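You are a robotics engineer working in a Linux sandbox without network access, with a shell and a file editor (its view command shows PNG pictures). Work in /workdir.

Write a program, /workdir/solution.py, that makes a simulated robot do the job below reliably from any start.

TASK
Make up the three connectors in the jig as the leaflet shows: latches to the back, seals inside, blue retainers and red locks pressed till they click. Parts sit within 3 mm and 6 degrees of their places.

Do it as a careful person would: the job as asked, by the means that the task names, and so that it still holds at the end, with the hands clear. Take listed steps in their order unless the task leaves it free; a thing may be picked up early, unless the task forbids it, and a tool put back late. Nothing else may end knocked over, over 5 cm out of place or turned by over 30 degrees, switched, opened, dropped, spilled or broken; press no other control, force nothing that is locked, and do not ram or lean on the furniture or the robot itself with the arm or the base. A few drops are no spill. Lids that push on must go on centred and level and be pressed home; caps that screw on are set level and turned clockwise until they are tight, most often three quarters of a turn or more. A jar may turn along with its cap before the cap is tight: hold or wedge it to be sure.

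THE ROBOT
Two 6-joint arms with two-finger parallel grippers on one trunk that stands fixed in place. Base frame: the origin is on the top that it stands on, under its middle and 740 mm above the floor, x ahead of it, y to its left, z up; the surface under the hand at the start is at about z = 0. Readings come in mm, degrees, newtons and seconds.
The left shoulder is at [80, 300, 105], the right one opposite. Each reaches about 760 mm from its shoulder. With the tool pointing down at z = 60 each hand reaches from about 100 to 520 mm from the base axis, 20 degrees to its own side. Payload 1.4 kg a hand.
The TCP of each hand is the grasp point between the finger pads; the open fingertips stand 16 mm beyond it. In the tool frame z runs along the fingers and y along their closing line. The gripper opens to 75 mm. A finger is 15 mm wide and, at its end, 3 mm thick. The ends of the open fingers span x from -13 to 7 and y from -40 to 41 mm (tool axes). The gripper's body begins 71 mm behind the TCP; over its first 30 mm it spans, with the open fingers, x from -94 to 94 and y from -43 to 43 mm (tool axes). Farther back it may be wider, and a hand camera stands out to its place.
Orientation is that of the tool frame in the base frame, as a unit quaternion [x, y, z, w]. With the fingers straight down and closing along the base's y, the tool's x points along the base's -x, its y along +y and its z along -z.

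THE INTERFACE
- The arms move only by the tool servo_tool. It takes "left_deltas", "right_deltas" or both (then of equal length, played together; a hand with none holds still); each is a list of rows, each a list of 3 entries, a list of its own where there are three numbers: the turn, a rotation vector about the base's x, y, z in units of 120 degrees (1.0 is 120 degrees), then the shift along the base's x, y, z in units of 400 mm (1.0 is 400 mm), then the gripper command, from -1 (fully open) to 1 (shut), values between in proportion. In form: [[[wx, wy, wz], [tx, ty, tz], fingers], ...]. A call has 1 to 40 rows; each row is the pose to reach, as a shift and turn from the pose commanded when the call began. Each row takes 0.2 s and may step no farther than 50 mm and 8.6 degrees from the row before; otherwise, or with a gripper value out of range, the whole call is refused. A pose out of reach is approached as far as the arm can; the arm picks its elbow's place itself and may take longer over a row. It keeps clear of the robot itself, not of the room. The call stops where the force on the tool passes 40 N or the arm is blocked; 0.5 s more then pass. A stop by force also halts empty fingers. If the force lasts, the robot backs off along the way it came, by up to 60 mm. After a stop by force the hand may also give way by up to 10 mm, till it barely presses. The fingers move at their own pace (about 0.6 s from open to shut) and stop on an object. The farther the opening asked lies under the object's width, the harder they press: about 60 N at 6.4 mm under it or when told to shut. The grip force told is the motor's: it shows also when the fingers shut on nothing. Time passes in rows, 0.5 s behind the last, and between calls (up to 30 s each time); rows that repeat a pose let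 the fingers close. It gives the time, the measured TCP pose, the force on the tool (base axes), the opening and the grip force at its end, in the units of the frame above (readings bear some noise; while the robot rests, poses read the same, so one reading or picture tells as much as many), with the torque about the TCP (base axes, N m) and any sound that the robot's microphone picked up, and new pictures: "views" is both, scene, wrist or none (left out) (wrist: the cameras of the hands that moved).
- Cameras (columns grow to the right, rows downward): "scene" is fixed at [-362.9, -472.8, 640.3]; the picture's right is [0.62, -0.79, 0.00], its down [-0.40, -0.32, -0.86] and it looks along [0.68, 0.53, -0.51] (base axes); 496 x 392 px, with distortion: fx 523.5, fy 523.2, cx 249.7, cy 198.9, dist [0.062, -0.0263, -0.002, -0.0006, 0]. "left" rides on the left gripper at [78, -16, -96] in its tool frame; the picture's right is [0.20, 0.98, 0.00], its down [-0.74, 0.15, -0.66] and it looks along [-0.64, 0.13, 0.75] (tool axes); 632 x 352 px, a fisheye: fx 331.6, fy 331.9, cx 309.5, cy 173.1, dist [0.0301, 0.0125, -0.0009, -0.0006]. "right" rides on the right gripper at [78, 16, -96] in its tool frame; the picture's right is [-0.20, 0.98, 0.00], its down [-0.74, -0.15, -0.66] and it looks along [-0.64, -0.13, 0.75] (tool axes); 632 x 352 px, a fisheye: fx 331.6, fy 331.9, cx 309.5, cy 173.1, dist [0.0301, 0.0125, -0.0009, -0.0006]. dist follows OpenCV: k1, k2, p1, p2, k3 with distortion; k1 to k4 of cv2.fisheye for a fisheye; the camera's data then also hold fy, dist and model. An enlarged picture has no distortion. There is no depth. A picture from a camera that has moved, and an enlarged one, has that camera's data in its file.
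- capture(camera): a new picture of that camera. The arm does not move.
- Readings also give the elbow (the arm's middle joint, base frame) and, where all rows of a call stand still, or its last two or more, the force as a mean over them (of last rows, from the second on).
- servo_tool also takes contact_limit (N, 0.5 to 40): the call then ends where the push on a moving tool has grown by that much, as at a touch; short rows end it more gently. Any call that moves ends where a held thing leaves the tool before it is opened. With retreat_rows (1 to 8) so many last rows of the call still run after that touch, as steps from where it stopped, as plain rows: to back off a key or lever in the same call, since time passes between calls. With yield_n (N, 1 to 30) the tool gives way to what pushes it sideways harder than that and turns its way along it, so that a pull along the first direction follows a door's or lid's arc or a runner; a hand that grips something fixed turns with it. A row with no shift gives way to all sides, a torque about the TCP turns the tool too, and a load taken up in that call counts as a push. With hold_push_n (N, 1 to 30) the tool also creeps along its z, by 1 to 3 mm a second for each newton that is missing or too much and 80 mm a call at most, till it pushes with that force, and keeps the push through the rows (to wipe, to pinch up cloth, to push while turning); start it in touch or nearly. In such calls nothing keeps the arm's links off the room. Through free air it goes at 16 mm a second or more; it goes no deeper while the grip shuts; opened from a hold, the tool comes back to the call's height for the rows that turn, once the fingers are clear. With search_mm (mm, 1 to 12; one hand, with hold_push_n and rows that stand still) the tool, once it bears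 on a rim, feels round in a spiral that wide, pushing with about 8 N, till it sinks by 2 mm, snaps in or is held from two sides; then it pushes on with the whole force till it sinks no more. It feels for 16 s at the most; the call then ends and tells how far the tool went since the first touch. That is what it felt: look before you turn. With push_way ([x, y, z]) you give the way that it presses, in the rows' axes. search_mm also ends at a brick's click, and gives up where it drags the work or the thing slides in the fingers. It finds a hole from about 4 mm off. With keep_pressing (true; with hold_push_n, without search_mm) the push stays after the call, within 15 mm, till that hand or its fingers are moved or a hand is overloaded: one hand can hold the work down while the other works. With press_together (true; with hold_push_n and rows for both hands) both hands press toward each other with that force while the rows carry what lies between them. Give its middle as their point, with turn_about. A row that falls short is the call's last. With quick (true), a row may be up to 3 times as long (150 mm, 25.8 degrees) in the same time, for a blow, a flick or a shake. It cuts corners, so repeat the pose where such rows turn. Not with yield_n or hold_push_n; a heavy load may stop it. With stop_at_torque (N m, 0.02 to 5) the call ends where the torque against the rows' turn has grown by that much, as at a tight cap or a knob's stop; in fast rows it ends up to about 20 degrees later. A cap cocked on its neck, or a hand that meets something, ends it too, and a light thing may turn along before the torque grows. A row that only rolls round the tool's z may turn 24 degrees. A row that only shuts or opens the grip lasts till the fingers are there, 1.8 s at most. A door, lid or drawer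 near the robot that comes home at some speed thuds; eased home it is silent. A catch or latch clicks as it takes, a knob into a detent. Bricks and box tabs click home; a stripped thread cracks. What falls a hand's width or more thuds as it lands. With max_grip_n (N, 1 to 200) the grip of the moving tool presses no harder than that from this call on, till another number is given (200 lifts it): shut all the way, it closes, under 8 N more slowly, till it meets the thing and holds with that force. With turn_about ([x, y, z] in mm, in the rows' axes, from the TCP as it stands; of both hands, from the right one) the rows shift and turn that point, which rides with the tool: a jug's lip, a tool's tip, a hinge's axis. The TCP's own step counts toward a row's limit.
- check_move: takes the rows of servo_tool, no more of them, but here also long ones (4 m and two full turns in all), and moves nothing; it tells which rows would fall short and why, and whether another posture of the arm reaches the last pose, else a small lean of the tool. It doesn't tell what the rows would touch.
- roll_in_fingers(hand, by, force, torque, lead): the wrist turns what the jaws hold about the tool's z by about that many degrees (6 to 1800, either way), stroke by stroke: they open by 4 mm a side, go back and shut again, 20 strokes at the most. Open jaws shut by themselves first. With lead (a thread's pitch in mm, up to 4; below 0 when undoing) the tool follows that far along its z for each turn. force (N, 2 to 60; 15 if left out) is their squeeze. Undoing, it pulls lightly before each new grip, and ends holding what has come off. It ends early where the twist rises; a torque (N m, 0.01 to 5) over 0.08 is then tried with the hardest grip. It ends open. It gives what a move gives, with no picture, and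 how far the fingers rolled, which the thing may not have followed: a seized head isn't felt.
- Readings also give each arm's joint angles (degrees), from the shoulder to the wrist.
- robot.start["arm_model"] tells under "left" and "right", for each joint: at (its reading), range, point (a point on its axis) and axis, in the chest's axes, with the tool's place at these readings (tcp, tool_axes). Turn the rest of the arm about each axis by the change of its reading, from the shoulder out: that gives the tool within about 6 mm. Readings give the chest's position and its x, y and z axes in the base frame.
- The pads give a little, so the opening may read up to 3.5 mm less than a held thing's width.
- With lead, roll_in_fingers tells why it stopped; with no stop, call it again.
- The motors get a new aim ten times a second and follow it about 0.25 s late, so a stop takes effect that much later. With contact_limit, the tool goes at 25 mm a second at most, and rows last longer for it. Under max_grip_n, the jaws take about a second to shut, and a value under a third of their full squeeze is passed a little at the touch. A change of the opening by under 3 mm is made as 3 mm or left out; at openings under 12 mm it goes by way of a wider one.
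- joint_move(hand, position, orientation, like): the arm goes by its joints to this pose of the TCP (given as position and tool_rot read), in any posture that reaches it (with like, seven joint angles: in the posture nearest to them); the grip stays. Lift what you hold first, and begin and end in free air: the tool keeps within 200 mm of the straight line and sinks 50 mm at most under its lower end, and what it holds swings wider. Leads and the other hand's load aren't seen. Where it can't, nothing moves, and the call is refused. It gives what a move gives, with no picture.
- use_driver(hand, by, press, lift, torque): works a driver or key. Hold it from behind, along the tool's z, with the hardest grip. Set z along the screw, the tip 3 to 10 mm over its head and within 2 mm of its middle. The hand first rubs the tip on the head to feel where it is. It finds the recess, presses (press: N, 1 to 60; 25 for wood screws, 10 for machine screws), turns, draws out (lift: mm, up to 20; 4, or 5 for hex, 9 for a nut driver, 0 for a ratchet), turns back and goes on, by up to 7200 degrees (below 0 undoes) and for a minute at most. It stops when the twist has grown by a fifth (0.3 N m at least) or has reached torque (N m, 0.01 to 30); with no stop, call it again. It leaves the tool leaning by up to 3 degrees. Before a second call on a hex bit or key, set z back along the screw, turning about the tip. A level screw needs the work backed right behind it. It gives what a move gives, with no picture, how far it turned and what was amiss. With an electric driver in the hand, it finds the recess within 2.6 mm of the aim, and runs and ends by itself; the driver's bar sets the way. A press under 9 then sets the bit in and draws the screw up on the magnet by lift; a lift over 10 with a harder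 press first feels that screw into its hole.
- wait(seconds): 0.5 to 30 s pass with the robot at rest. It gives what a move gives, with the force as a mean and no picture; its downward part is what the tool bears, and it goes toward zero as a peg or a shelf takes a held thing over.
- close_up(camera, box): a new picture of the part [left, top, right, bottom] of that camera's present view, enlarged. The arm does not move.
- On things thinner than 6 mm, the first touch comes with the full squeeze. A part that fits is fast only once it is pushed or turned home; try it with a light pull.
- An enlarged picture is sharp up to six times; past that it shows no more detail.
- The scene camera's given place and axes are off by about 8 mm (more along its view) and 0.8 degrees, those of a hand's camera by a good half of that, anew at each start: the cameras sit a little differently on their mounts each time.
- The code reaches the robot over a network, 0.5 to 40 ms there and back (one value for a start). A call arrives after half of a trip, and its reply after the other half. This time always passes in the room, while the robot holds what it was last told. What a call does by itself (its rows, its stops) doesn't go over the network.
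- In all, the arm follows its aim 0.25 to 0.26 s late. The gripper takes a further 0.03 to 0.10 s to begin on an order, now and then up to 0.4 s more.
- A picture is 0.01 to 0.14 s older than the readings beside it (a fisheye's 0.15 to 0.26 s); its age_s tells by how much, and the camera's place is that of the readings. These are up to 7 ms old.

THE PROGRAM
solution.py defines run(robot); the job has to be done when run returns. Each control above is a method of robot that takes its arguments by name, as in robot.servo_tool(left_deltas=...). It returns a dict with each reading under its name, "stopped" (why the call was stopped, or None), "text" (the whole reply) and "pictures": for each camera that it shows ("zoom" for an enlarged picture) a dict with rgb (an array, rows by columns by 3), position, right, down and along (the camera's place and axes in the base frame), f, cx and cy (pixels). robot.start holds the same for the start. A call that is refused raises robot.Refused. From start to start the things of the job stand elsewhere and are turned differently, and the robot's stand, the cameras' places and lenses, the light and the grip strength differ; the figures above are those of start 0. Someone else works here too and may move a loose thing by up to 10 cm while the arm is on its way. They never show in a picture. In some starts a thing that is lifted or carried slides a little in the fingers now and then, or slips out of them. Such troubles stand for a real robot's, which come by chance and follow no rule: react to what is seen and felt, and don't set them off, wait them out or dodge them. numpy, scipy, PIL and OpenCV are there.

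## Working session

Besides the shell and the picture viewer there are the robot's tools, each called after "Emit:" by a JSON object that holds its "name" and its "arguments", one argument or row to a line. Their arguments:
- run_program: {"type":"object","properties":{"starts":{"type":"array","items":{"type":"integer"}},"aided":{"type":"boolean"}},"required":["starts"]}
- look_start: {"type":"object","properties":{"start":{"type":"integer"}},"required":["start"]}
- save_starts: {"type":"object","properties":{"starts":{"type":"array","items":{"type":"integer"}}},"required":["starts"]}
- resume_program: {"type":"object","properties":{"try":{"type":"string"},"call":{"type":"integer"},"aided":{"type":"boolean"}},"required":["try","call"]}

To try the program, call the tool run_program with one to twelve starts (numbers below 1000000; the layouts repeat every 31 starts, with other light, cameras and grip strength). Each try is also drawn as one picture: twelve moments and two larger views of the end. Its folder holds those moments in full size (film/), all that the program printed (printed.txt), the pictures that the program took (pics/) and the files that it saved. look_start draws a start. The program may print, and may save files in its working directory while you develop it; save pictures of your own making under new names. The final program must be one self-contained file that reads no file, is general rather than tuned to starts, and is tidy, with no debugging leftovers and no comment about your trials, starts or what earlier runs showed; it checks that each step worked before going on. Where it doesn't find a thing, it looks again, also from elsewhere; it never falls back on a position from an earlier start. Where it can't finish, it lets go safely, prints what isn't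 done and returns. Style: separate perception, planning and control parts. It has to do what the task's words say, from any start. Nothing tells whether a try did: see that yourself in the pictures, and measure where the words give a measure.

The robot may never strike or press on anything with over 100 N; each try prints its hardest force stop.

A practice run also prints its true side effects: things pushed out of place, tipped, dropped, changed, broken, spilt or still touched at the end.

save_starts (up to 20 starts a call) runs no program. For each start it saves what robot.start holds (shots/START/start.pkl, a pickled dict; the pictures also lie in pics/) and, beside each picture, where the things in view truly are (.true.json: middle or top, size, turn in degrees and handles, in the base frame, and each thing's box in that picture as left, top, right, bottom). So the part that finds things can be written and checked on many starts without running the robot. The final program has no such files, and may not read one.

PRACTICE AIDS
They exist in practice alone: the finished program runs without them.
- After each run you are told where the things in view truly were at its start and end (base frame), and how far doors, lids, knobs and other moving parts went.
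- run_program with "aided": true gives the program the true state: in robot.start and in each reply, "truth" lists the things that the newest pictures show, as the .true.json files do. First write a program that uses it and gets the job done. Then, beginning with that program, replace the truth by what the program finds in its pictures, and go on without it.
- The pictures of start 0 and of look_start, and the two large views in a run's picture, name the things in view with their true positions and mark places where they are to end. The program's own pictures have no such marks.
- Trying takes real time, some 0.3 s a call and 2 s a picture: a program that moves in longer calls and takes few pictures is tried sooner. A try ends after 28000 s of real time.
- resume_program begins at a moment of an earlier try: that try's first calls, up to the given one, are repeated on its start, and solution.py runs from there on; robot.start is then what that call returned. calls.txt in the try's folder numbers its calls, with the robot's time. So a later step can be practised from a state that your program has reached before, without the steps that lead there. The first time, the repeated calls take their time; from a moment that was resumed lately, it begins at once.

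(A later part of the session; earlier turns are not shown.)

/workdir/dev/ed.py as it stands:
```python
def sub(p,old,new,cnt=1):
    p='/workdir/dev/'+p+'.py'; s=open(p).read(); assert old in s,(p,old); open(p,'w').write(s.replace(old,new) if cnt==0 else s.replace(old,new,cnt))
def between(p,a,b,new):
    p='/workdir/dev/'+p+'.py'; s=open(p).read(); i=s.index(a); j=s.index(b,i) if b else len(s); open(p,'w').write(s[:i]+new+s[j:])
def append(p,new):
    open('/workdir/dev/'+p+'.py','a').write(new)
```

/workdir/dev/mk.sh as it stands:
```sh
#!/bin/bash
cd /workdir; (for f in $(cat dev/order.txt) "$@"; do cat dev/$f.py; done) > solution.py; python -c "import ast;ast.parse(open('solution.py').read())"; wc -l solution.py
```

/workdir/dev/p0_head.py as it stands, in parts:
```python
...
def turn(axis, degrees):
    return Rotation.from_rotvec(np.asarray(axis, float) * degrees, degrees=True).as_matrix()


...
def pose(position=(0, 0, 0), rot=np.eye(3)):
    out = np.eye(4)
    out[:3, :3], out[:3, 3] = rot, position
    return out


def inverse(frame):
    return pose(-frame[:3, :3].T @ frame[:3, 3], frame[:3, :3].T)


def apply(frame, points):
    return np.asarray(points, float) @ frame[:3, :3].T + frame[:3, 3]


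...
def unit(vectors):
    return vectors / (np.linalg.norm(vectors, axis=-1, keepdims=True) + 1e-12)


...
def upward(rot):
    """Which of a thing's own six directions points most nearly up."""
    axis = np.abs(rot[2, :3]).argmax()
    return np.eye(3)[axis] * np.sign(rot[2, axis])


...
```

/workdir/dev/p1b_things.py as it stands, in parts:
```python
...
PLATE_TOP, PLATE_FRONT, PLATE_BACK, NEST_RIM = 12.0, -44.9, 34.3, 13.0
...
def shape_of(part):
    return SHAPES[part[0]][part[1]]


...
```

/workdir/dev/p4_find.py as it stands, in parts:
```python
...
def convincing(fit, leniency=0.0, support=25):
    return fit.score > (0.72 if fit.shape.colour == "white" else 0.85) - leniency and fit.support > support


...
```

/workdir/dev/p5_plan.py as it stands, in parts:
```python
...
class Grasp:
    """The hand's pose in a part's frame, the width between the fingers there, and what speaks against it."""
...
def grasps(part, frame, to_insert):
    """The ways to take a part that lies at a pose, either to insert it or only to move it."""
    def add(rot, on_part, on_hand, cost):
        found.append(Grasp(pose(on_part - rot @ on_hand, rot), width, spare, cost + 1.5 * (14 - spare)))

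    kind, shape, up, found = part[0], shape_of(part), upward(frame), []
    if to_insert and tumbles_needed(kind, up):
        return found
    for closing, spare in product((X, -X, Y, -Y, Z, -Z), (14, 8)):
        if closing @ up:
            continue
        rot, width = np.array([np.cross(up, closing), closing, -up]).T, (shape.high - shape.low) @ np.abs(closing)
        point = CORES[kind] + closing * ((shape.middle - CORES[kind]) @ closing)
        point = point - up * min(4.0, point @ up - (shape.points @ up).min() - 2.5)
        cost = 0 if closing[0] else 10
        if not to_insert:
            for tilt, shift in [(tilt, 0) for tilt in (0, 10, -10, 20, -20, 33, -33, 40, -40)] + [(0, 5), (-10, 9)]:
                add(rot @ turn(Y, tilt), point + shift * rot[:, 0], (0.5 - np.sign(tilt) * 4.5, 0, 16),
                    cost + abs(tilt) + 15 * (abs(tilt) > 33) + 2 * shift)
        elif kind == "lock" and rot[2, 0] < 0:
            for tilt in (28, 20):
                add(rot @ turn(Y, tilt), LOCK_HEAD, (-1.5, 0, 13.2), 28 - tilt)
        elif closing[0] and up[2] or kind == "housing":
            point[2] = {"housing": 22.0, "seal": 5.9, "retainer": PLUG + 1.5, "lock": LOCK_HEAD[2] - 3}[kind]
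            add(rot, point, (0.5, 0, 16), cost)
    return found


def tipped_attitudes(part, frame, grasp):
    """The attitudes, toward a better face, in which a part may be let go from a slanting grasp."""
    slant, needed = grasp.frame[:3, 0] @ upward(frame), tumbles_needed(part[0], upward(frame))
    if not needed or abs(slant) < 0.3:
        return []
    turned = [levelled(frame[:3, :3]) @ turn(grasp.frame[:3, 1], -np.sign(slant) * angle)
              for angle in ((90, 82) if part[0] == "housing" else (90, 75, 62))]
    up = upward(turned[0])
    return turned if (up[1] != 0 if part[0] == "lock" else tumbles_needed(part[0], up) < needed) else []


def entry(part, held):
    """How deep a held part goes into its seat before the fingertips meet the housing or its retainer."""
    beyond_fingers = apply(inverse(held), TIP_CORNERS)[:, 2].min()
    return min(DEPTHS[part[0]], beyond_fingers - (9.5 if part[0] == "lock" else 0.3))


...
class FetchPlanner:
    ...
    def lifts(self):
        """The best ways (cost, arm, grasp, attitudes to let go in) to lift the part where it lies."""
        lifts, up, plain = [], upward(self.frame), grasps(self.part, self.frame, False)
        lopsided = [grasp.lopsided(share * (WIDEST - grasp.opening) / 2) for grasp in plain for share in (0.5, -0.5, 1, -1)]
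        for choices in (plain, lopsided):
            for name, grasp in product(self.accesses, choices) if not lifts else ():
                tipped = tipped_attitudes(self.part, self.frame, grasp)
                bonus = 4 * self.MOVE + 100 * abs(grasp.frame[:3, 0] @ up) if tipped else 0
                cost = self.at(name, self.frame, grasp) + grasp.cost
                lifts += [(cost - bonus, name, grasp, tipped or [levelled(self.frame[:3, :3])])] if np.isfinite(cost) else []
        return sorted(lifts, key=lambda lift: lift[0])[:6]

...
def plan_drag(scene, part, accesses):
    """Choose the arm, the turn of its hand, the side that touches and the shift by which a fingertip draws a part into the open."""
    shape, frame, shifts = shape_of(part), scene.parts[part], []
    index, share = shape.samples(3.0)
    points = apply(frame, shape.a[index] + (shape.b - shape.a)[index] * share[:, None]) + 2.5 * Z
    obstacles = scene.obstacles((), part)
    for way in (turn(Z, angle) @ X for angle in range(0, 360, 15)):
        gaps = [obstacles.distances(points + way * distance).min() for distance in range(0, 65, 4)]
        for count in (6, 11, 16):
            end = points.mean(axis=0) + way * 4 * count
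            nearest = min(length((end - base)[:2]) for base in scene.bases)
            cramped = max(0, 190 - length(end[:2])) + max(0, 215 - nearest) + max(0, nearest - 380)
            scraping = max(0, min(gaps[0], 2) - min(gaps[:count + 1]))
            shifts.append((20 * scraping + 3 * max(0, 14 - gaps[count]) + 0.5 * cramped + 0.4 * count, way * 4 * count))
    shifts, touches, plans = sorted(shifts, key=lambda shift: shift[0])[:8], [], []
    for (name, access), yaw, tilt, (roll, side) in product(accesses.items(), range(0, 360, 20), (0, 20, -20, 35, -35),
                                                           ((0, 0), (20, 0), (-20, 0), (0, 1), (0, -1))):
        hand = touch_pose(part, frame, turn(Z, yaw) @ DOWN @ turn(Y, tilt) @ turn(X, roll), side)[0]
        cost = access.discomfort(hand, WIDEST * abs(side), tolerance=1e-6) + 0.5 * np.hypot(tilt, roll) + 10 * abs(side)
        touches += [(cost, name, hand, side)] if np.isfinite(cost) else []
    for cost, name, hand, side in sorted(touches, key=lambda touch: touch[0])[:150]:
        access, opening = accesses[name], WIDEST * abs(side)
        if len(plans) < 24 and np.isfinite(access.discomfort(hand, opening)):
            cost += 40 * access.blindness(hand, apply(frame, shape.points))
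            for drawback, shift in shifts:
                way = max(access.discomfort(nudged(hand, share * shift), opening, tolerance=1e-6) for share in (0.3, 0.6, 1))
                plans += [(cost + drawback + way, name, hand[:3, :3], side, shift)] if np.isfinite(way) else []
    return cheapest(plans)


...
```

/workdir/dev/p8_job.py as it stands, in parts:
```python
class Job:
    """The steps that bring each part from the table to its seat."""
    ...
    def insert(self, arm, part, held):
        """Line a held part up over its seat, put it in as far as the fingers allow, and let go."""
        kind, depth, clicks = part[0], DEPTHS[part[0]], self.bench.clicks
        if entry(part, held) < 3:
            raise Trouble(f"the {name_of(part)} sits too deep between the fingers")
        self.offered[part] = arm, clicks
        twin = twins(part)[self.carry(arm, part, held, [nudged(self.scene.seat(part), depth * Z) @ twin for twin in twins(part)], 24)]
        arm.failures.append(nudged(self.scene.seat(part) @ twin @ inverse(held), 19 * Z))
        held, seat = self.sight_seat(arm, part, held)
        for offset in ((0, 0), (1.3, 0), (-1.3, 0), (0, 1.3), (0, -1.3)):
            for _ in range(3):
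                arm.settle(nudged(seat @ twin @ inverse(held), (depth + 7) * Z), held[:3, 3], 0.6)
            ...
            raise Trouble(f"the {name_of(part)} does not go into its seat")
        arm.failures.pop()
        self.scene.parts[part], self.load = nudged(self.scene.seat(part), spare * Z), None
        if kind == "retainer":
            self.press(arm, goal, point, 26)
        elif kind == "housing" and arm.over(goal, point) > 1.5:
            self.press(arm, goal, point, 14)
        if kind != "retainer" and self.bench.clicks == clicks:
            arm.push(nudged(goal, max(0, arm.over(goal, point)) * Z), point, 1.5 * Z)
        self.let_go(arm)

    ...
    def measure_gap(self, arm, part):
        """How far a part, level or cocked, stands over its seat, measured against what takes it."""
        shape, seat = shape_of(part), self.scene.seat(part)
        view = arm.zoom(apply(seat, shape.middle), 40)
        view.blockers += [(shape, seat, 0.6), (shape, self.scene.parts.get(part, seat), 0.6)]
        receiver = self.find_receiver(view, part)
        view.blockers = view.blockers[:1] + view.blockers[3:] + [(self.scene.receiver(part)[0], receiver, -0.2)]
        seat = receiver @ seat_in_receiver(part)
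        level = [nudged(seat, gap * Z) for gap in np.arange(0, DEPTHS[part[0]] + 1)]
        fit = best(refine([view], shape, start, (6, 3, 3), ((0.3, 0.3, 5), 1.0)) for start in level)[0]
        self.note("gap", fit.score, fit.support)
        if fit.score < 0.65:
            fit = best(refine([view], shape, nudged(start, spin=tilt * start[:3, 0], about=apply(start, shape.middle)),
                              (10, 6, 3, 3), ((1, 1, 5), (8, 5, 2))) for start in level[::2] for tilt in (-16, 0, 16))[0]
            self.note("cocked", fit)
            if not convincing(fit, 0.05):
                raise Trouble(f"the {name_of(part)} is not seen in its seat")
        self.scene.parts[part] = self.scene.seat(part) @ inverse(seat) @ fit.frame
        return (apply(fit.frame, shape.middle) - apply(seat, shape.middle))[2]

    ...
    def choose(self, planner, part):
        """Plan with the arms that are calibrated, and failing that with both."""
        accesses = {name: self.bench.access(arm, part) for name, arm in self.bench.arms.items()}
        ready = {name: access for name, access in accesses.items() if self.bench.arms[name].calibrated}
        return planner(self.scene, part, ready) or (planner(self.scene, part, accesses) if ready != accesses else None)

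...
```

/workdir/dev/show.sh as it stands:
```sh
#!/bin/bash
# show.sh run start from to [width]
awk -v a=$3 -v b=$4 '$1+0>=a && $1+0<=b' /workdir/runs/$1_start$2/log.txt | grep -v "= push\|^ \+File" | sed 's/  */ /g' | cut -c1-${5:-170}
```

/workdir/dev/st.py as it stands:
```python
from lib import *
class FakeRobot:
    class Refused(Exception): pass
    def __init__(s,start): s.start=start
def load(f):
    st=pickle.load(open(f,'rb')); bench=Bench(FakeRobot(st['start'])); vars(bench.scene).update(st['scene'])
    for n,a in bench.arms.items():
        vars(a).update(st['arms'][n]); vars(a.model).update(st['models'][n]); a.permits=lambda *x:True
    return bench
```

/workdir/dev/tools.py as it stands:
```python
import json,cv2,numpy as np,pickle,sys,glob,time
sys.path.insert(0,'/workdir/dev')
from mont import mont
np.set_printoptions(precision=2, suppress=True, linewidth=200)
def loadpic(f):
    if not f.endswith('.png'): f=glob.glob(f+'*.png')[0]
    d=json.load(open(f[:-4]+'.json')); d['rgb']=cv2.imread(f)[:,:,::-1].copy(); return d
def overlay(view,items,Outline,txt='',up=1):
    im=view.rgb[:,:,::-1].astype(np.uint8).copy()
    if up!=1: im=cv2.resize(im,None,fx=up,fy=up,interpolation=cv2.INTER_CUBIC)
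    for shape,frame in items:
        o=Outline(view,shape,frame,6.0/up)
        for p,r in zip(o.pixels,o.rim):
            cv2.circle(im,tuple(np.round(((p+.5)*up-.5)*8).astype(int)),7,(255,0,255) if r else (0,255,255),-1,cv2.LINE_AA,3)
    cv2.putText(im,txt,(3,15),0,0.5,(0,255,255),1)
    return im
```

```bash
cd /workdir; dev/show.sh 031 18 260 380 200 | grep -v "> survey\|> choose\|< choose\|> recover\|> clear_hand\|< come_over\|< locate\|> come_over\|> fetch\|> measure_gap\|> gap_to" | cut -c1-175 | head -120; grep -c . runs/031_start18/log.txt; grep "TROUBLE\|truth" runs/031_start18/log.txt | sed 's/  */ /g' | cut -c1-130 | head -70
```

```text
 260 287.1 ov4 track seal2 Fit(0.99/88 <[-7. 0.2 17.9] yaw180.0 z[ 0.18 -0. -0.98]>)
 260 287.1 < in_hand <[-7. 0.2 17.9] yaw180.0 z[ 0.18 -0. -0.98]> ([233.0, 30.0, 46.0], 32.0, 1) hand z [-0.16 -0.09 -0.98]
 261 290.4 = slide [ 0.14 -0.25 2.56] [0.1 0.19 0.04] P [226.2 22.7 7.7] F [2.2, 0.1, 4.3] w 14.3 11.8
 261 290.4 > let_go left
 262 292.0 = set_fingers P [226.7 21.7 7.5] F [1.79, -0.67, 2.62] w 26.5 0.1
 263 293.9 = lift P [225.6 22.5 43.3] F [0.7, 0.5, -1.3] w 26.5 0.2
 263 293.9 # plan (left, <[231.4 25.5 21.9] yaw121.3 z[ 0. -0. -1.]>, 53.30, None) None
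 263 293.9 > pick left (seal, 2)
 264 295.5 = set_fingers P [226.1 22. 44.6] F [1.7, -0.66, -1.74] w 53.3 0.0
 267 300.2 ov5 track seal2 Fit(0.99/144 <[230.9 25.6 2. ] yaw31.2 z[0.01 0.01 1. ]>)
 268 302.9 = settle [-0.35 0.49 1. ] [ 0.12 -0.01 -0.14] P [230.9 25.8 22.5] F [0.1, 2.4, 1.7] w 53.3 0.0
 269 304.4 = descend [-0.14 -1.14 1.34] [ 0.15 -0.15 -0.13] P [231.1 24.2 12.3] F [0.7, 1.0, 3.1] w 53.3 0.1
 270 304.4 ov6 track seal2 Fit(0.98/170 <[231.1 25.3 2.1] yaw31.2 z[0.01 0.02 1. ]>)
 271 307.7 = set_fingers P [231.2 24.9 10.8] F [-0.1, 1.22, 1.66] w 37.7 11.3
 272 309.9 = lift P [231.3 25.9 51. ] F [-1.2, 2.6, -2.5] w 37.7 11.9
 273 309.9 ov7 track seal2 Fit(0.99/128 <[-0.1 0.1 22.3] yaw90.5 z[ 0. 0.03 -1. ]>)
 273 309.9 < in_hand <[-0.1 0.1 22.3] yaw90.5 z[ 0. 0.03 -1. ]> ([234.0, 28.0, 45.0], 32.0, 1) hand z [-0.01 -0. -1. ]
 273 309.9 < pick <[-0.1 0.1 22.3] yaw90.5 z[ 0. 0.03 -1. ]>
 273 309.9 truth ([234.0, 28.0, 45.0], 32.0, 1) ([282.0, 170.0, 31.0], -90.0, 0)
 273 309.9 > insert left (seal, 2) <[-0.1 0.1 22.3] yaw90.5 z[ 0. 0.03 -1. ]>
 273 309.9 > carry left (seal, 2) <[-0.1 0.1 22.3] yaw90.5 z[ 0. 0.03 -1. ]> (<[272.3 170.8 48.5] yaw-90.5 z[0. 0. 1.]>, <[272.3 170.8 48.5] yaw89.5 z[0. 0. 1.]>) 24
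 275 313.9 < carry 1
 276 313.9 ov8 track seal2 Fit(1.00/109 <[-0.1 -0.1 22.1] yaw91.1 z[ 0.01 0.04 -1. ]>)
 276 313.9 < in_hand <[-0.1 -0.1 22.1] yaw91.1 z[ 0.01 0.04 -1. ]> ([271.0, 169.0, 77.0], 90.0, 1) hand z [-0.01 0.03 -1. ]
 276 313.9 ov9 track housing2 Fit(0.90/142 <[273.2 171.1 13. ] yaw-90.2 z[0. 0. 1.]>)
 277 316.6 = settle [-0.06 0.54 -0.19] [-0.19 -0.09 -0.24] P [273.2 171.4 64.9] F [1.3, 1.1, 1.1] w 37.7 11.3
 278 316.6 ov10 track seal2 Fit(1.00/106 <[-0.2 -0.1 22.4] yaw91.3 z[ 0. 0.05 -1. ]>)
 278 316.6 < in_hand <[-0.2 -0.1 22.4] yaw91.3 z[ 0. 0.05 -1. ]> ([273.0, 172.0, 62.0], 91.0, 1) hand z [-0.01 0.03 -1. ]
 278 316.6 ov11 track housing2 Fit(0.96/133 <[273. 169.3 12.7] yaw-90.5 z[0. 0. 1.]>)
 279 319.4 = settle [-0.04 0.61 0.96] [-0.22 -0.01 -0.25] P [272.9 169.7 66. ] F [-0.2, 0.7, 2.3] w 37.7 10.2
 280 319.4 ov12 track seal2 Fit(1.00/107 <[-0.3 -0.2 24. ] yaw91.4 z[ 0.03 0.04 -1. ]>)
 280 319.4 < in_hand <[-0.3 -0.2 24. ] yaw91.4 z[ 0.03 0.04 -1. ]> ([273.0, 170.0, 61.0], 91.0, 3) hand z [-0.01 0.04 -1. ]
 280 319.4 ov13 track housing2 Fit(0.94/149 <[273.1 169.3 12.9] yaw-90.6 z[0. 0. 1.]>)
 281 321.3 = descend [ 0.74 -0.57 1.48] [ 0.32 -0.74 0.09] P [274.1 168.6 53.8] F [-1.1, 1.5, 2.4] w 37.7 10.8
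 284 324.9 = lift P [272.9 169.4 63.4] F [0.0, -0.1, -3.2] w 37.7 10.5
 288 335.0 = settle [-0.56 0.16 -0.03] [ 0.11 0.17 -0.14] P [271.3 169.3 66.2] F [-0.1, 0.8, 1.4] w 37.7 10.9
 289 336.5 = descend [ 0.06 -0.08 0.73] [-0.01 -0.06 -0.14] P [272. 169. 60.9] F [0.4, 1.0, 1.5] w 37.7 10.5
 289 336.5 > let_go left
 290 338.1 = set_fingers P [272.1 168.5 59.2] F [1.61, 0.12, 1.73] w 49.7 0.0
 291 340.0 = lift P [272.5 168.9 95. ] F [-0.3, 0.9, -2.7] w 49.7 0.1
 291 340.0 > make_fast (seal, 2)
 292 340.0 ov14 track housing2 Fit(0.89/245 <[271.9 169.8 13.1] yaw-90.4 z[0.01 0. 1. ]>)
 292 340.0 # gap 0.53 96.40
 292 340.0 # cocked Fit(0.73/101 <[269.8 169.7 43.6] yaw-90.4 z[0.45 0. 0.89]>)
 296 343.3 ov15 track housing2 Fit(0.85/266 <[273.1 169.9 13.1] yaw-90.3 z[0. 0. 1.]>)
 296 343.3 # gap 0.53 101.08
 296 343.3 # cocked Fit(0.74/105 <[270.9 169.9 43.4] yaw-90.3 z[ 0.45 -0. 0.89]>)
 300 347.4 ov16 track housing2 Fit(0.86/227 <[274.6 170.4 12.8] yaw-90.0 z[-0. 0. 1.]>)
 300 347.4 # gap 0.46 97.12
 300 347.4 # cocked Fit(0.67/95 <[272.6 170. 42.6] yaw-90.3 z[0.35 0. 0.94]>)
 300 347.4 < gap_to_seat inf
 300 347.4 truth ([274.0, 169.0, 49.0], 90.0, 33) ([282.0, 170.0, 31.0], -90.0, 0)
 300 347.4 < make_fast False
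 302 347.4 ov17 identify seal2 Fit(0.25/11 <[310.9 146.5 -0. ] yaw111.4 z[0. 0. 1.]>)
 302 347.4 ov18 identify seal2 Fit(0.38/121 <[280.1 167.4 39.5] yaw90.1 z[0. 0. 1.]>)
 302 347.4 ov19 identify seal0 Fit(0.00/0 <[314. 169.3 8.9] yaw90.0 z[ 0. -0. -1.]>)
 302 347.4 ov20 identify seal2 Fit(0.95/140 <[271.7 170.2 44.5] yaw-89.9 z[ 0.56 -0. 0.83]>)
 302 347.4 # plan None (left, [[-1. 0. 0.]
 302 347.4 > drag left (seal, 2) [[-1. 0. 0.]
 303 374.6 = set_fingers P [259.2 196.1 102.1] F [2.1, -2.21, 2.02] w 29.6 0.1
 306 376.8 ov21 track seal2 Fit(0.99/142 <[270.1 169.9 45. ] yaw-90.2 z[0.55 0.01 0.83]>)
 307 381.1 = set_fingers P [277.6 169.2 96.1] F [-2.11, 0.75, -1.26] w 0.0 0.1
 308 383.5 = settle [0.1 0.04 0.26] [-0.03 -0. 0.18] P [277.3 170. 66.7] F [0.9, 0.9, 2.0] w 0.0 0.0
 309 385.0 = descend [-0.29 -0.21 3.7 ] [-0.15 -0.11 0.18] P [276.9 169.8 60.1] F [2.3, 0.3, 4.3] w 0.0 0.1
 317 395.6 = lift P [237.4 147.3 93.3] F [1.7, 0.4, -2.3] w 0.0 0.1
 318 397.4 = set_fingers P [237.7 147.5 93.3] F [-0.28, 1.54, -2.39] w 50.2 0.0
 318 397.4 > make_fast (seal, 2)
 319 397.4 ov22 track housing2 Fit(0.83/269 <[273.1 169. 12.8] yaw-91.5 z[0.01 0.01 1. ]>)
 319 397.4 # gap 0.64 77.76
 319 397.4 # cocked Fit(0.66/76 <[275.2 168.8 37.6] yaw-91.3 z[-0.35 0.03 0.94]>)
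 323 400.9 ov23 track housing2 Fit(0.81/309 <[272.1 170.3 13.4] yaw-91.5 z[ 0.01 -0. 1. ]>)
 323 400.9 # gap 0.56 95.76
 323 400.9 # cocked Fit(0.61/82 <[272.4 170.7 38.4] yaw-91.7 z[-0.07 0.04 1. ]>)
 327 405.4 ov24 track housing2 Fit(0.88/312 <[273.6 168.2 13. ] yaw-91.5 z[0. 0.01 1. ]>)
 327 405.4 # gap 0.62 91.96
 327 405.4 # cocked Fit(0.67/98 <[272.5 168.1 38.6] yaw-90.4 z[0.14 0. 0.99]>)
 327 405.4 < gap_to_seat inf
 327 405.4 truth ([277.0, 170.0, 40.0], 90.0, 90) ([282.0, 170.0, 31.0], -91.0, 0)
 327 405.4 < make_fast False
 329 405.4 ov25 identify seal0 Fit(0.00/0 <[305.1 172.8 -1.5] yaw90.0 z[0. 0. 1.]>)
 329 405.4 ov26 identify seal1 Fit(0.44/50 <[278.7 162.5 38.7] yaw88.6 z[-0. 0. 1.]>)
 329 405.4 ov27 identify seal0 Fit(0.00/0 <[298.5 172.3 5.1] yaw-90.0 z[ 1. -0. 0.]>)
 329 405.4 ov28 identify seal2 Fit(0.76/72 <[270.1 168.5 41.3] yaw-91.1 z[ 1. -0.02 -0.04]>)
 347 436.8 ov29 identify seal0 Fit(0.00/0 <[287.5 149. -4. ] yaw90.0 z[0. 0. 1.]>)
 347 436.8 ov30 identify seal2 Fit(0.61/94 <[273.3 170.7 41. ] yaw89.9 z[-0.01 -0. 1. ]>)
 352 439.9 ov31 identify seal0 Fit(0.00/0 <[289.4 132.6 -3.5] yaw90.0 z[0. 0. 1.]>)
 352 439.9 ov32 identify seal2 Fit(0.26/38 <[274. 165.1 37. ] yaw90.0 z[ 0. -0. 1.]>)
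1224
 257 283.5 truth ([150.0, 228.0, 46.0], 32.0, 0) ([282.0, 170.0, 31.0], -90.0, 0)
 273 309.9 truth ([234.0, 28.0, 45.0], 32.0, 1) ([282.0, 170.0, 31.0], -90.0, 0)
 300 347.4 truth ([274.0, 169.0, 49.0], 90.0, 33) ([282.0, 170.0, 31.0], -90.0, 0)
 327 405.4 truth ([277.0, 170.0, 40.0], 90.0, 90) ([282.0, 170.0, 31.0], -91.0, 0)
 426 546.7 # TROUBLE the large seal is no longer where it was
 437 562.2 truth ([277.0, 170.0, 40.0], 90.0, 90) ([282.0, 170.0, 31.0], -91.0, 0)
 609 797.2 # TROUBLE the large seal is no longer where it was
 620 809.9 truth ([277.0, 170.0, 40.0], 90.0, 90) ([282.0, 170.0, 31.0], -91.0, 0)
 641 846.6 # TROUBLE the large seal is no longer where it was
 651 858.3 truth ([277.0, 170.0, 40.0], 90.0, 90) ([282.0, 170.0, 31.0], -91.0, 0)
 770 1031.1 truth ([277.0, 170.0, 40.0], 91.0, 90) ([282.0, 170.0, 31.0], -90.0, 0)
 803 1098.9 truth ([279.0, 165.0, 46.0], 90.0, 92) ([283.0, 167.0, 36.0], -90.0, 12)
 809 1122.3 # TROUBLE the large seal is no longer where it was
 820 1132.1 truth ([279.0, 165.0, 46.0], 90.0, 92) ([283.0, 167.0, 36.0], -90.0, 12)
1098 1493.5 # TROUBLE the large seal was not found
1110 1506.9 truth ([279.0, 165.0, 46.0], 90.0, 92) ([283.0, 167.0, 36.0], -90.0, 12)
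1120 1539.4 # TROUBLE the large seal is no longer where it was
1134 1559.1 truth ([279.0, 165.0, 46.0], 90.0, 92) ([283.0, 167.0, 36.0], -90.0, 12)
1178 1644.0 truth ([279.0, 165.0, 45.0], 89.0, 93) ([283.0, 167.0, 36.0], -91.0, 14)
1282 1808.1 # TROUBLE the large seal is no longer where it was
1296 1827.1 truth ([279.0, 165.0, 45.0], 89.0, 93) ([283.0, 167.0, 36.0], -91.0, 14)
1516 2096.4 # TROUBLE the large seal was not found
1530 2114.6 truth ([279.0, 165.0, 45.0], 89.0, 93) ([283.0, 167.0, 36.0], -91.0, 14)
1635 2227.6 # TROUBLE the large seal is no longer where it was
1649 2245.8 truth ([279.0, 165.0, 45.0], 89.0, 93) ([283.0, 167.0, 36.0], -91.0, 14)
1751 2392.6 # TROUBLE the large seal is no longer where it was
1764 2408.5 truth ([279.0, 165.0, 45.0], 89.0, 93) ([283.0, 167.0, 36.0], -91.0, 14)
1782 2432.4 # TROUBLE the large seal is no longer where it was
1792 2439.6 truth ([279.0, 165.0, 45.0], 89.0, 93) ([283.0, 167.0, 36.0], -91.0, 14)
1897 2603.7 # TROUBLE there is less room at the large seal than it seemed
1910 2621.2 truth ([279.0, 165.0, 45.0], 89.0, 93) ([283.0, 167.0, 36.0], -91.0, 14)
2037 2798.9 truth ([278.0, 165.0, 45.0], 90.0, 93) ([283.0, 167.0, 36.0], -91.0, 14)
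2141 2936.3 # TROUBLE the large seal is no longer where it was
2154 2951.8 truth ([278.0, 165.0, 45.0], 90.0, 93) ([283.0, 167.0, 36.0], -91.0, 14)
2373 3201.1 # TROUBLE the large seal was not found
2385 3212.8 truth ([278.0, 165.0, 45.0], 90.0, 93) ([283.0, 167.0, 36.0], -91.0, 14)
2606 3471.5 # TROUBLE the large seal was not found
2618 3483.8 truth ([278.0, 165.0, 45.0], 90.0, 93) ([283.0, 167.0, 36.0], -91.0, 14)
2838 3724.0 # TROUBLE the large seal was not found
2851 3739.2 truth ([278.0, 165.0, 45.0], 90.0, 93) ([283.0, 167.0, 36.0], -91.0, 14)
2958 3891.2 # TROUBLE there is less room at the large seal than it seemed
```

```bash
cd /workdir/dev; python - <<'E'
from ed import *
sub('p5_plan','"seal": 5.9,','"seal": 5.7,')
sub('p5_plan','''def tipped_attitudes(''','''def pinches(part, frame):
    """The ways to take a leaning part by its highest edge, with the fingers upright."""
    shape, found = shape_of(part), []
    for closing, depth in product((X, -X, Y, -Y), (6, 4.5, 3)):
        if abs(frame[2, :3] @ closing) < 0.2 and frame[2, :3] @ upward(frame) < 0.99:
            up = unit(frame[2, :3] - closing * (frame[2, :3] @ closing))
            rot, peak = np.array([np.cross(up, closing), closing, -up]).T, shape.points[(shape.points @ up).argmax()]
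            point = peak + closing * ((shape.middle - peak) @ closing) - depth * up
            found.append(Grasp(pose(point - rot @ (0.5, 0, 16), rot), (shape.high - shape.low) @ np.abs(closing), 6, 90 - 5 * depth))
    return found


def tipped_attitudes(''')
sub('p5_plan','''        for choices in (plain, lopsided):''','''        for choices in (plain, pinches(self.part, self.frame), lopsided):''')
sub('p5_plan','''    shape, frame, shifts = shape_of(part), scene.parts[part], []
''','''    shape, frame, shifts = shape_of(part), scene.parts[part], []
    if apply(frame, shape.points)[:, 2].min() > PLATE_TOP + NEST_RIM + 3:
        return None
''')
sub('p8_job','if entry(part, held) < 3:','if entry(part, held) < 3.2:')
sub('p8_job','''point, 1.5 * Z)
        self.let_go''','''point, (0 if kind == "seal" else 1.5) * Z)
        self.let_go''')
sub('p8_job','''        """How far a part, level or cocked, stands over its seat, measured against what takes it."""''','''        """How far a part stands over its seat, measured against what takes it. One that is cocked has to be well in."""''')
sub('p8_job','''            if not convincing(fit, 0.05):
''','''            if not convincing(fit, 0.05) or fit.frame[2, 2] < 0.985 and apply(inverse(seat) @ fit.frame, shape.points)[:, 2].max() > 20:
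''')
E
cd ..; dev/mk.sh d_res d_exp d_log; cat > /tmp/t.py <<'E'
import sys; sys.path.insert(0,'/workdir/dev')
from st import *
import time
b=load('/workdir/runs/028_start18/state_201.pkl'); part=('seal',2); j=Job(b)
for fr in (pose([272.3,170.8,44.5],turn(Y,34)@turn(Z,-90)), pose([271.1,170.8,44.],turn(Y,18)@turn(Z,-90))):
    b.scene.parts[part]=fr; t=time.time()
    p=j.choose(plan_fetch,part); print(time.time()-t, p and (p[0],(fr@p[1].frame).round(2),p[1].opening,p[2]))
E
cat dev/lib.py | head -20; python /tmp/t.py
```

```text
2200 solution.py
from tools import *
import os
PARTS=[l.strip() for l in open('/workdir/dev/order.txt') if l.strip()]
for f in PARTS: exec(compile(open('/workdir/dev/%s.py'%f).read(),f,'exec'))
0.21174836158752441 ('left', array([[ -1.  ,  -0.  ,  -0.  , 272.98],
       [ -0.  ,   1.  ,   0.  , 170.8 ],
       [ -0.  ,   0.  ,  -1.  ,  66.56],
       [  0.  ,   0.  ,   0.  ,   1.  ]]), np.float64(45.3), array([[  0.  ,   1.  ,   0.  , 231.07],
       [ -1.  ,   0.  ,   0.  ,  26.18],
       [ -0.  ,  -0.  ,   1.  ,   0.01],
       [  0.  ,   0.  ,   0.  ,   1.  ]]))
0.2587254047393799 ('left', array([[ -1.  ,  -0.  ,  -0.  , 268.44],
       [ -0.  ,   1.  ,   0.  , 170.8 ],
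       [ -0.  ,   0.  ,  -1.  ,  67.15],
       [  0.  ,   0.  ,   0.  ,   1.  ]]), np.float64(45.3), array([[  0.  ,   1.  ,   0.  , 231.07],
       [ -1.  ,   0.  ,   0.  ,  26.18],
       [ -0.  ,  -0.  ,   1.  ,   0.  ],
       [  0.  ,   0.  ,   0.  ,   1.  ]]))
```

Emit:
{"name": "resume_program", "arguments": {
  "try": "028_start18",
  "call": 201,
  "aided": true
}}

```text
start 18: the program ran to its end; ended at 2998 s after 2994 calls; force stops 0; side effects: none; picture: runs/032_start18/film.png
truly, at the start (base frame, mm): small connector housing middle [414.0, 391.0, 18.0], turned 163.0 degrees; small wire seal middle [95.0, 447.0, 5.0], turned 19.0 degrees; medium connector housing middle [163.0, 389.0, 18.0], turned 46.0 degrees; medium wire seal middle [384.0, -11.0, 5.0], turned 174.0 degrees; large connector housing middle [331.0, 427.0, 18.0], turned 38.0 degrees; large wire seal middle [144.0, 235.0, 5.0], turned 32.0 degrees; small retainer middle [311.0, 57.0, 7.0], turned 29.0 degrees; small latch lock middle [220.0, 92.0, 5.0], turned -81.0 degrees; medium retainer middle [291.0, -43.0, 7.0], turned 23.0 degrees; medium latch lock middle [65.0, 119.0, 5.0], turned -67.0 degrees; large retainer middle [354.0, 299.0, 7.0], turned -57.0 degrees; large latch lock middle [154.0, 108.0, 5.0], turned -102.0 degrees; yellow wire reel middle [315.0, -358.0, 23.0], turned 180.0 degrees; brake hub middle [308.0, -275.0, 9.0], turned -180.0 degrees; brake hub middle [371.0, -412.0, 9.0], turned -180.0 degrees; leaflet middle [568.0, 288.0, 133.0], turned -90.0 degrees
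truly, at the end (base frame, mm): small connector housing middle [282.0, 330.0, 31.0], turned -90.0 degrees; small wire seal middle [95.0, 447.0, 5.0], turned 19.0 degrees; medium connector housing middle [282.0, 255.0, 31.0], turned -90.0 degrees; medium wire seal middle [278.0, 254.0, 40.0], turned -90.0 degrees; large connector housing middle [282.0, 170.0, 31.0], turned -90.0 degrees; large wire seal middle [275.0, 169.0, 38.0], turned 90.0 degrees; small retainer middle [311.0, 57.0, 7.0], turned 29.0 degrees; small latch lock middle [220.0, 92.0, 5.0], turned -81.0 degrees; medium retainer middle [291.0, -43.0, 7.0], turned 23.0 degrees; medium latch lock middle [65.0, 119.0, 5.0], turned -67.0 degrees; large retainer middle [354.0, 299.0, 7.0], turned -57.0 degrees; large latch lock middle [154.0, 108.0, 5.0], turned -102.0 degrees; white wire reel middle [226.0, -364.0, 23.0], turned -180.0 degrees; blue wire reel middle [226.0, -275.0, 23.0], turned -180.0 degrees; yellow wire reel middle [315.0, -358.0, 23.0], turned 180.0 degrees; brake hub middle [308.0, -275.0, 9.0], turned -180.0 degrees
<run_path>.Trouble: the medium seal could not be fitted: there is no way to fetch the medium seal
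```

```bash
cd /workdir; grep -n "TROUBLE\|truth\|plan\|cocked\|# gap\|make_fast\|STATE" runs/032_start18/log.txt | sed 's/  */ /g' | cut -c1-170 | head -60
```

```text
1: 201 0.0 STATE 201
7: 247 0.0 # plan (left, <[146.5 227.2 18.3] yaw-148.6 z[-0.16 -0.09 -0.98]>, 51.60, <[231.1 26.2 0. ] yaw31.3 z[ 0. -0. 1.]>) None
23: 257 282.9 truth ([149.0, 227.0, 47.0], 32.0, 0) ([282.0, 170.0, 31.0], -90.0, 0)
37: 263 293.3 # plan (left, <[230.6 24.6 21.7] yaw121.3 z[ 0. -0. -1.]>, 53.30, None) None
53: 273 309.1 truth ([233.0, 27.0, 43.0], 32.0, 1) ([282.0, 170.0, 31.0], -90.0, 0)
77: 293 343.8 > make_fast (seal, 2)
81: 294 343.8 # gap 0.55 97.48
82: 294 343.8 # cocked Fit(0.72/101 <[270.2 169.7 43.8] yaw-90.7 z[0.41 0. 0.91]>)
85: 298 346.8 # gap 0.54 103.16
86: 298 346.8 # cocked Fit(0.72/110 <[271. 169.5 43.6] yaw-90.5 z[ 0.41 -0. 0.91]>)
89: 302 350.5 # gap 0.51 99.12
90: 302 350.5 # cocked Fit(0.70/147 <[272.2 170.4 45.5] yaw-89.2 z[ 0.42 -0.01 0.91]>)
92: 302 350.5 truth ([275.0, 169.0, 49.0], 90.0, 30) ([282.0, 170.0, 31.0], -90.0, 0)
93: 302 350.5 < make_fast False
102: 304 350.5 # plan (left, <[272.3 170.1 66.7] yaw179.9 z[ 0. 0. -1.]>, 45.30, <[231.1 26.2 0. ] yaw-90.0 z[ 0. -0. 1.]>) None
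118: 314 377.8 truth ([274.0, 170.0, 89.0], 90.0, 31) ([282.0, 170.0, 31.0], -90.0, 0)
128: 320 387.6 > make_fast (seal, 2)
129: 320 387.6 < make_fast False
134: 320 387.6 # plan (left, <[232. 25.6 21.7] yaw180.0 z[-0. 0. -1.]>, 53.30, None) None
150: 331 403.9 truth ([233.0, 30.0, 45.0], 91.0, 1) ([282.0, 170.0, 31.0], -90.0, 0)
171: 343 419.4 > make_fast (seal, 2)
175: 344 419.4 # gap 0.96 94.12
178: 344 419.4 truth ([275.0, 169.0, 38.0], 90.0, 0) ([282.0, 170.0, 31.0], -90.0, 0)
179: 344 419.4 < make_fast True
180: 344 419.4 STATE 344
186: 344 419.4 # plan (left, <[381. -17.9 19.5] yaw83.3 z[-0.03 -0.18 -0.98]>, 43.30, <[231.1 26.2 0. ] yaw173.2 z[0. 0. 1.]>) None
207: 361 448.9 truth ([383.0, -11.0, 43.0], 170.0, 2) ([282.0, 255.0, 31.0], -90.0, 0)
221: 367 457.7 # plan (left, <[232.2 25.7 21.7] yaw83.2 z[-0. -0. -1.]>, 43.30, None) None
237: 377 470.2 truth ([237.0, 28.0, 44.0], 173.0, 1) ([282.0, 255.0, 31.0], -90.0, 0)
265: 403 515.9 > make_fast (seal, 1)
269: 404 515.9 # gap 0.59 71.40
270: 404 515.9 # cocked Fit(0.62/67 <[274.1 255.2 40. ] yaw-90.4 z[-0.27 -0.01 0.96]>)
273: 408 519.0 # gap 0.58 74.16
274: 408 519.0 # cocked Fit(0.57/64 <[274. 256. 40.2] yaw-91.8 z[-0.26 0.05 0.97]>)
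277: 412 523.0 # gap 0.64 72.24
278: 412 523.0 # cocked Fit(0.68/72 <[275.1 254.4 37.6] yaw-91.3 z[-0.04 -0. 1. ]>)
280: 412 523.0 truth ([278.0, 255.0, 40.0], -90.0, 90) ([282.0, 255.0, 31.0], -90.0, 0)
281: 412 523.0 < make_fast False
290: 442 523.0 # plan None None
291: 442 523.0 # TROUBLE there is no way to fetch the medium seal
296: 444 540.2 > make_fast (seal, 1)
300: 445 540.2 # gap 0.57 76.24
301: 445 540.2 # cocked Fit(0.64/77 <[273.6 254.2 39.5] yaw-91.3 z[0.09 0.02 1. ]>)
304: 449 543.2 # gap 0.55 75.32
305: 449 543.2 # cocked Fit(0.64/76 <[273.7 255.5 39. ] yaw-91.7 z[0.11 0.05 0.99]>)
308: 453 548.8 # gap 0.39 74.32
309: 453 548.8 # cocked Fit(0.62/84 <[271.5 254.5 42.1] yaw-90.3 z[0.28 0.06 0.96]>)
311: 453 548.8 truth ([278.0, 255.0, 40.0], -90.0, 90) ([282.0, 255.0, 31.0], -90.0, 0)
312: 453 548.8 < make_fast False
333: 579 624.8 # plan None None
334: 579 624.8 # TROUBLE there is no way to fetch the medium seal
338: 580 639.6 > make_fast (seal, 1)
342: 581 639.6 # gap 0.54 74.48
343: 581 639.6 # cocked Fit(0.65/73 <[274.2 255.8 38.6] yaw-90.9 z[-0.13 0.03 0.99]>)
346: 585 643.0 # gap 0.50 86.04
347: 585 643.0 # cocked Fit(0.53/79 <[272.4 255.8 38.7] yaw-90.7 z[0.03 0.01 1. ]>)
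350: 589 646.6 # gap 0.62 82.28
351: 589 646.6 # cocked Fit(0.63/82 <[272.9 256.2 41.6] yaw-90.3 z[ 0. -0.02 1. ]>)
353: 589 646.6 truth ([278.0, 255.0, 40.0], -90.0, 90) ([282.0, 255.0, 31.0], -90.0, 0)
354: 589 646.6 < make_fast False
```

```bash
cd /workdir; dev/mk.sh d_log
```

```text
2177 solution.py
```

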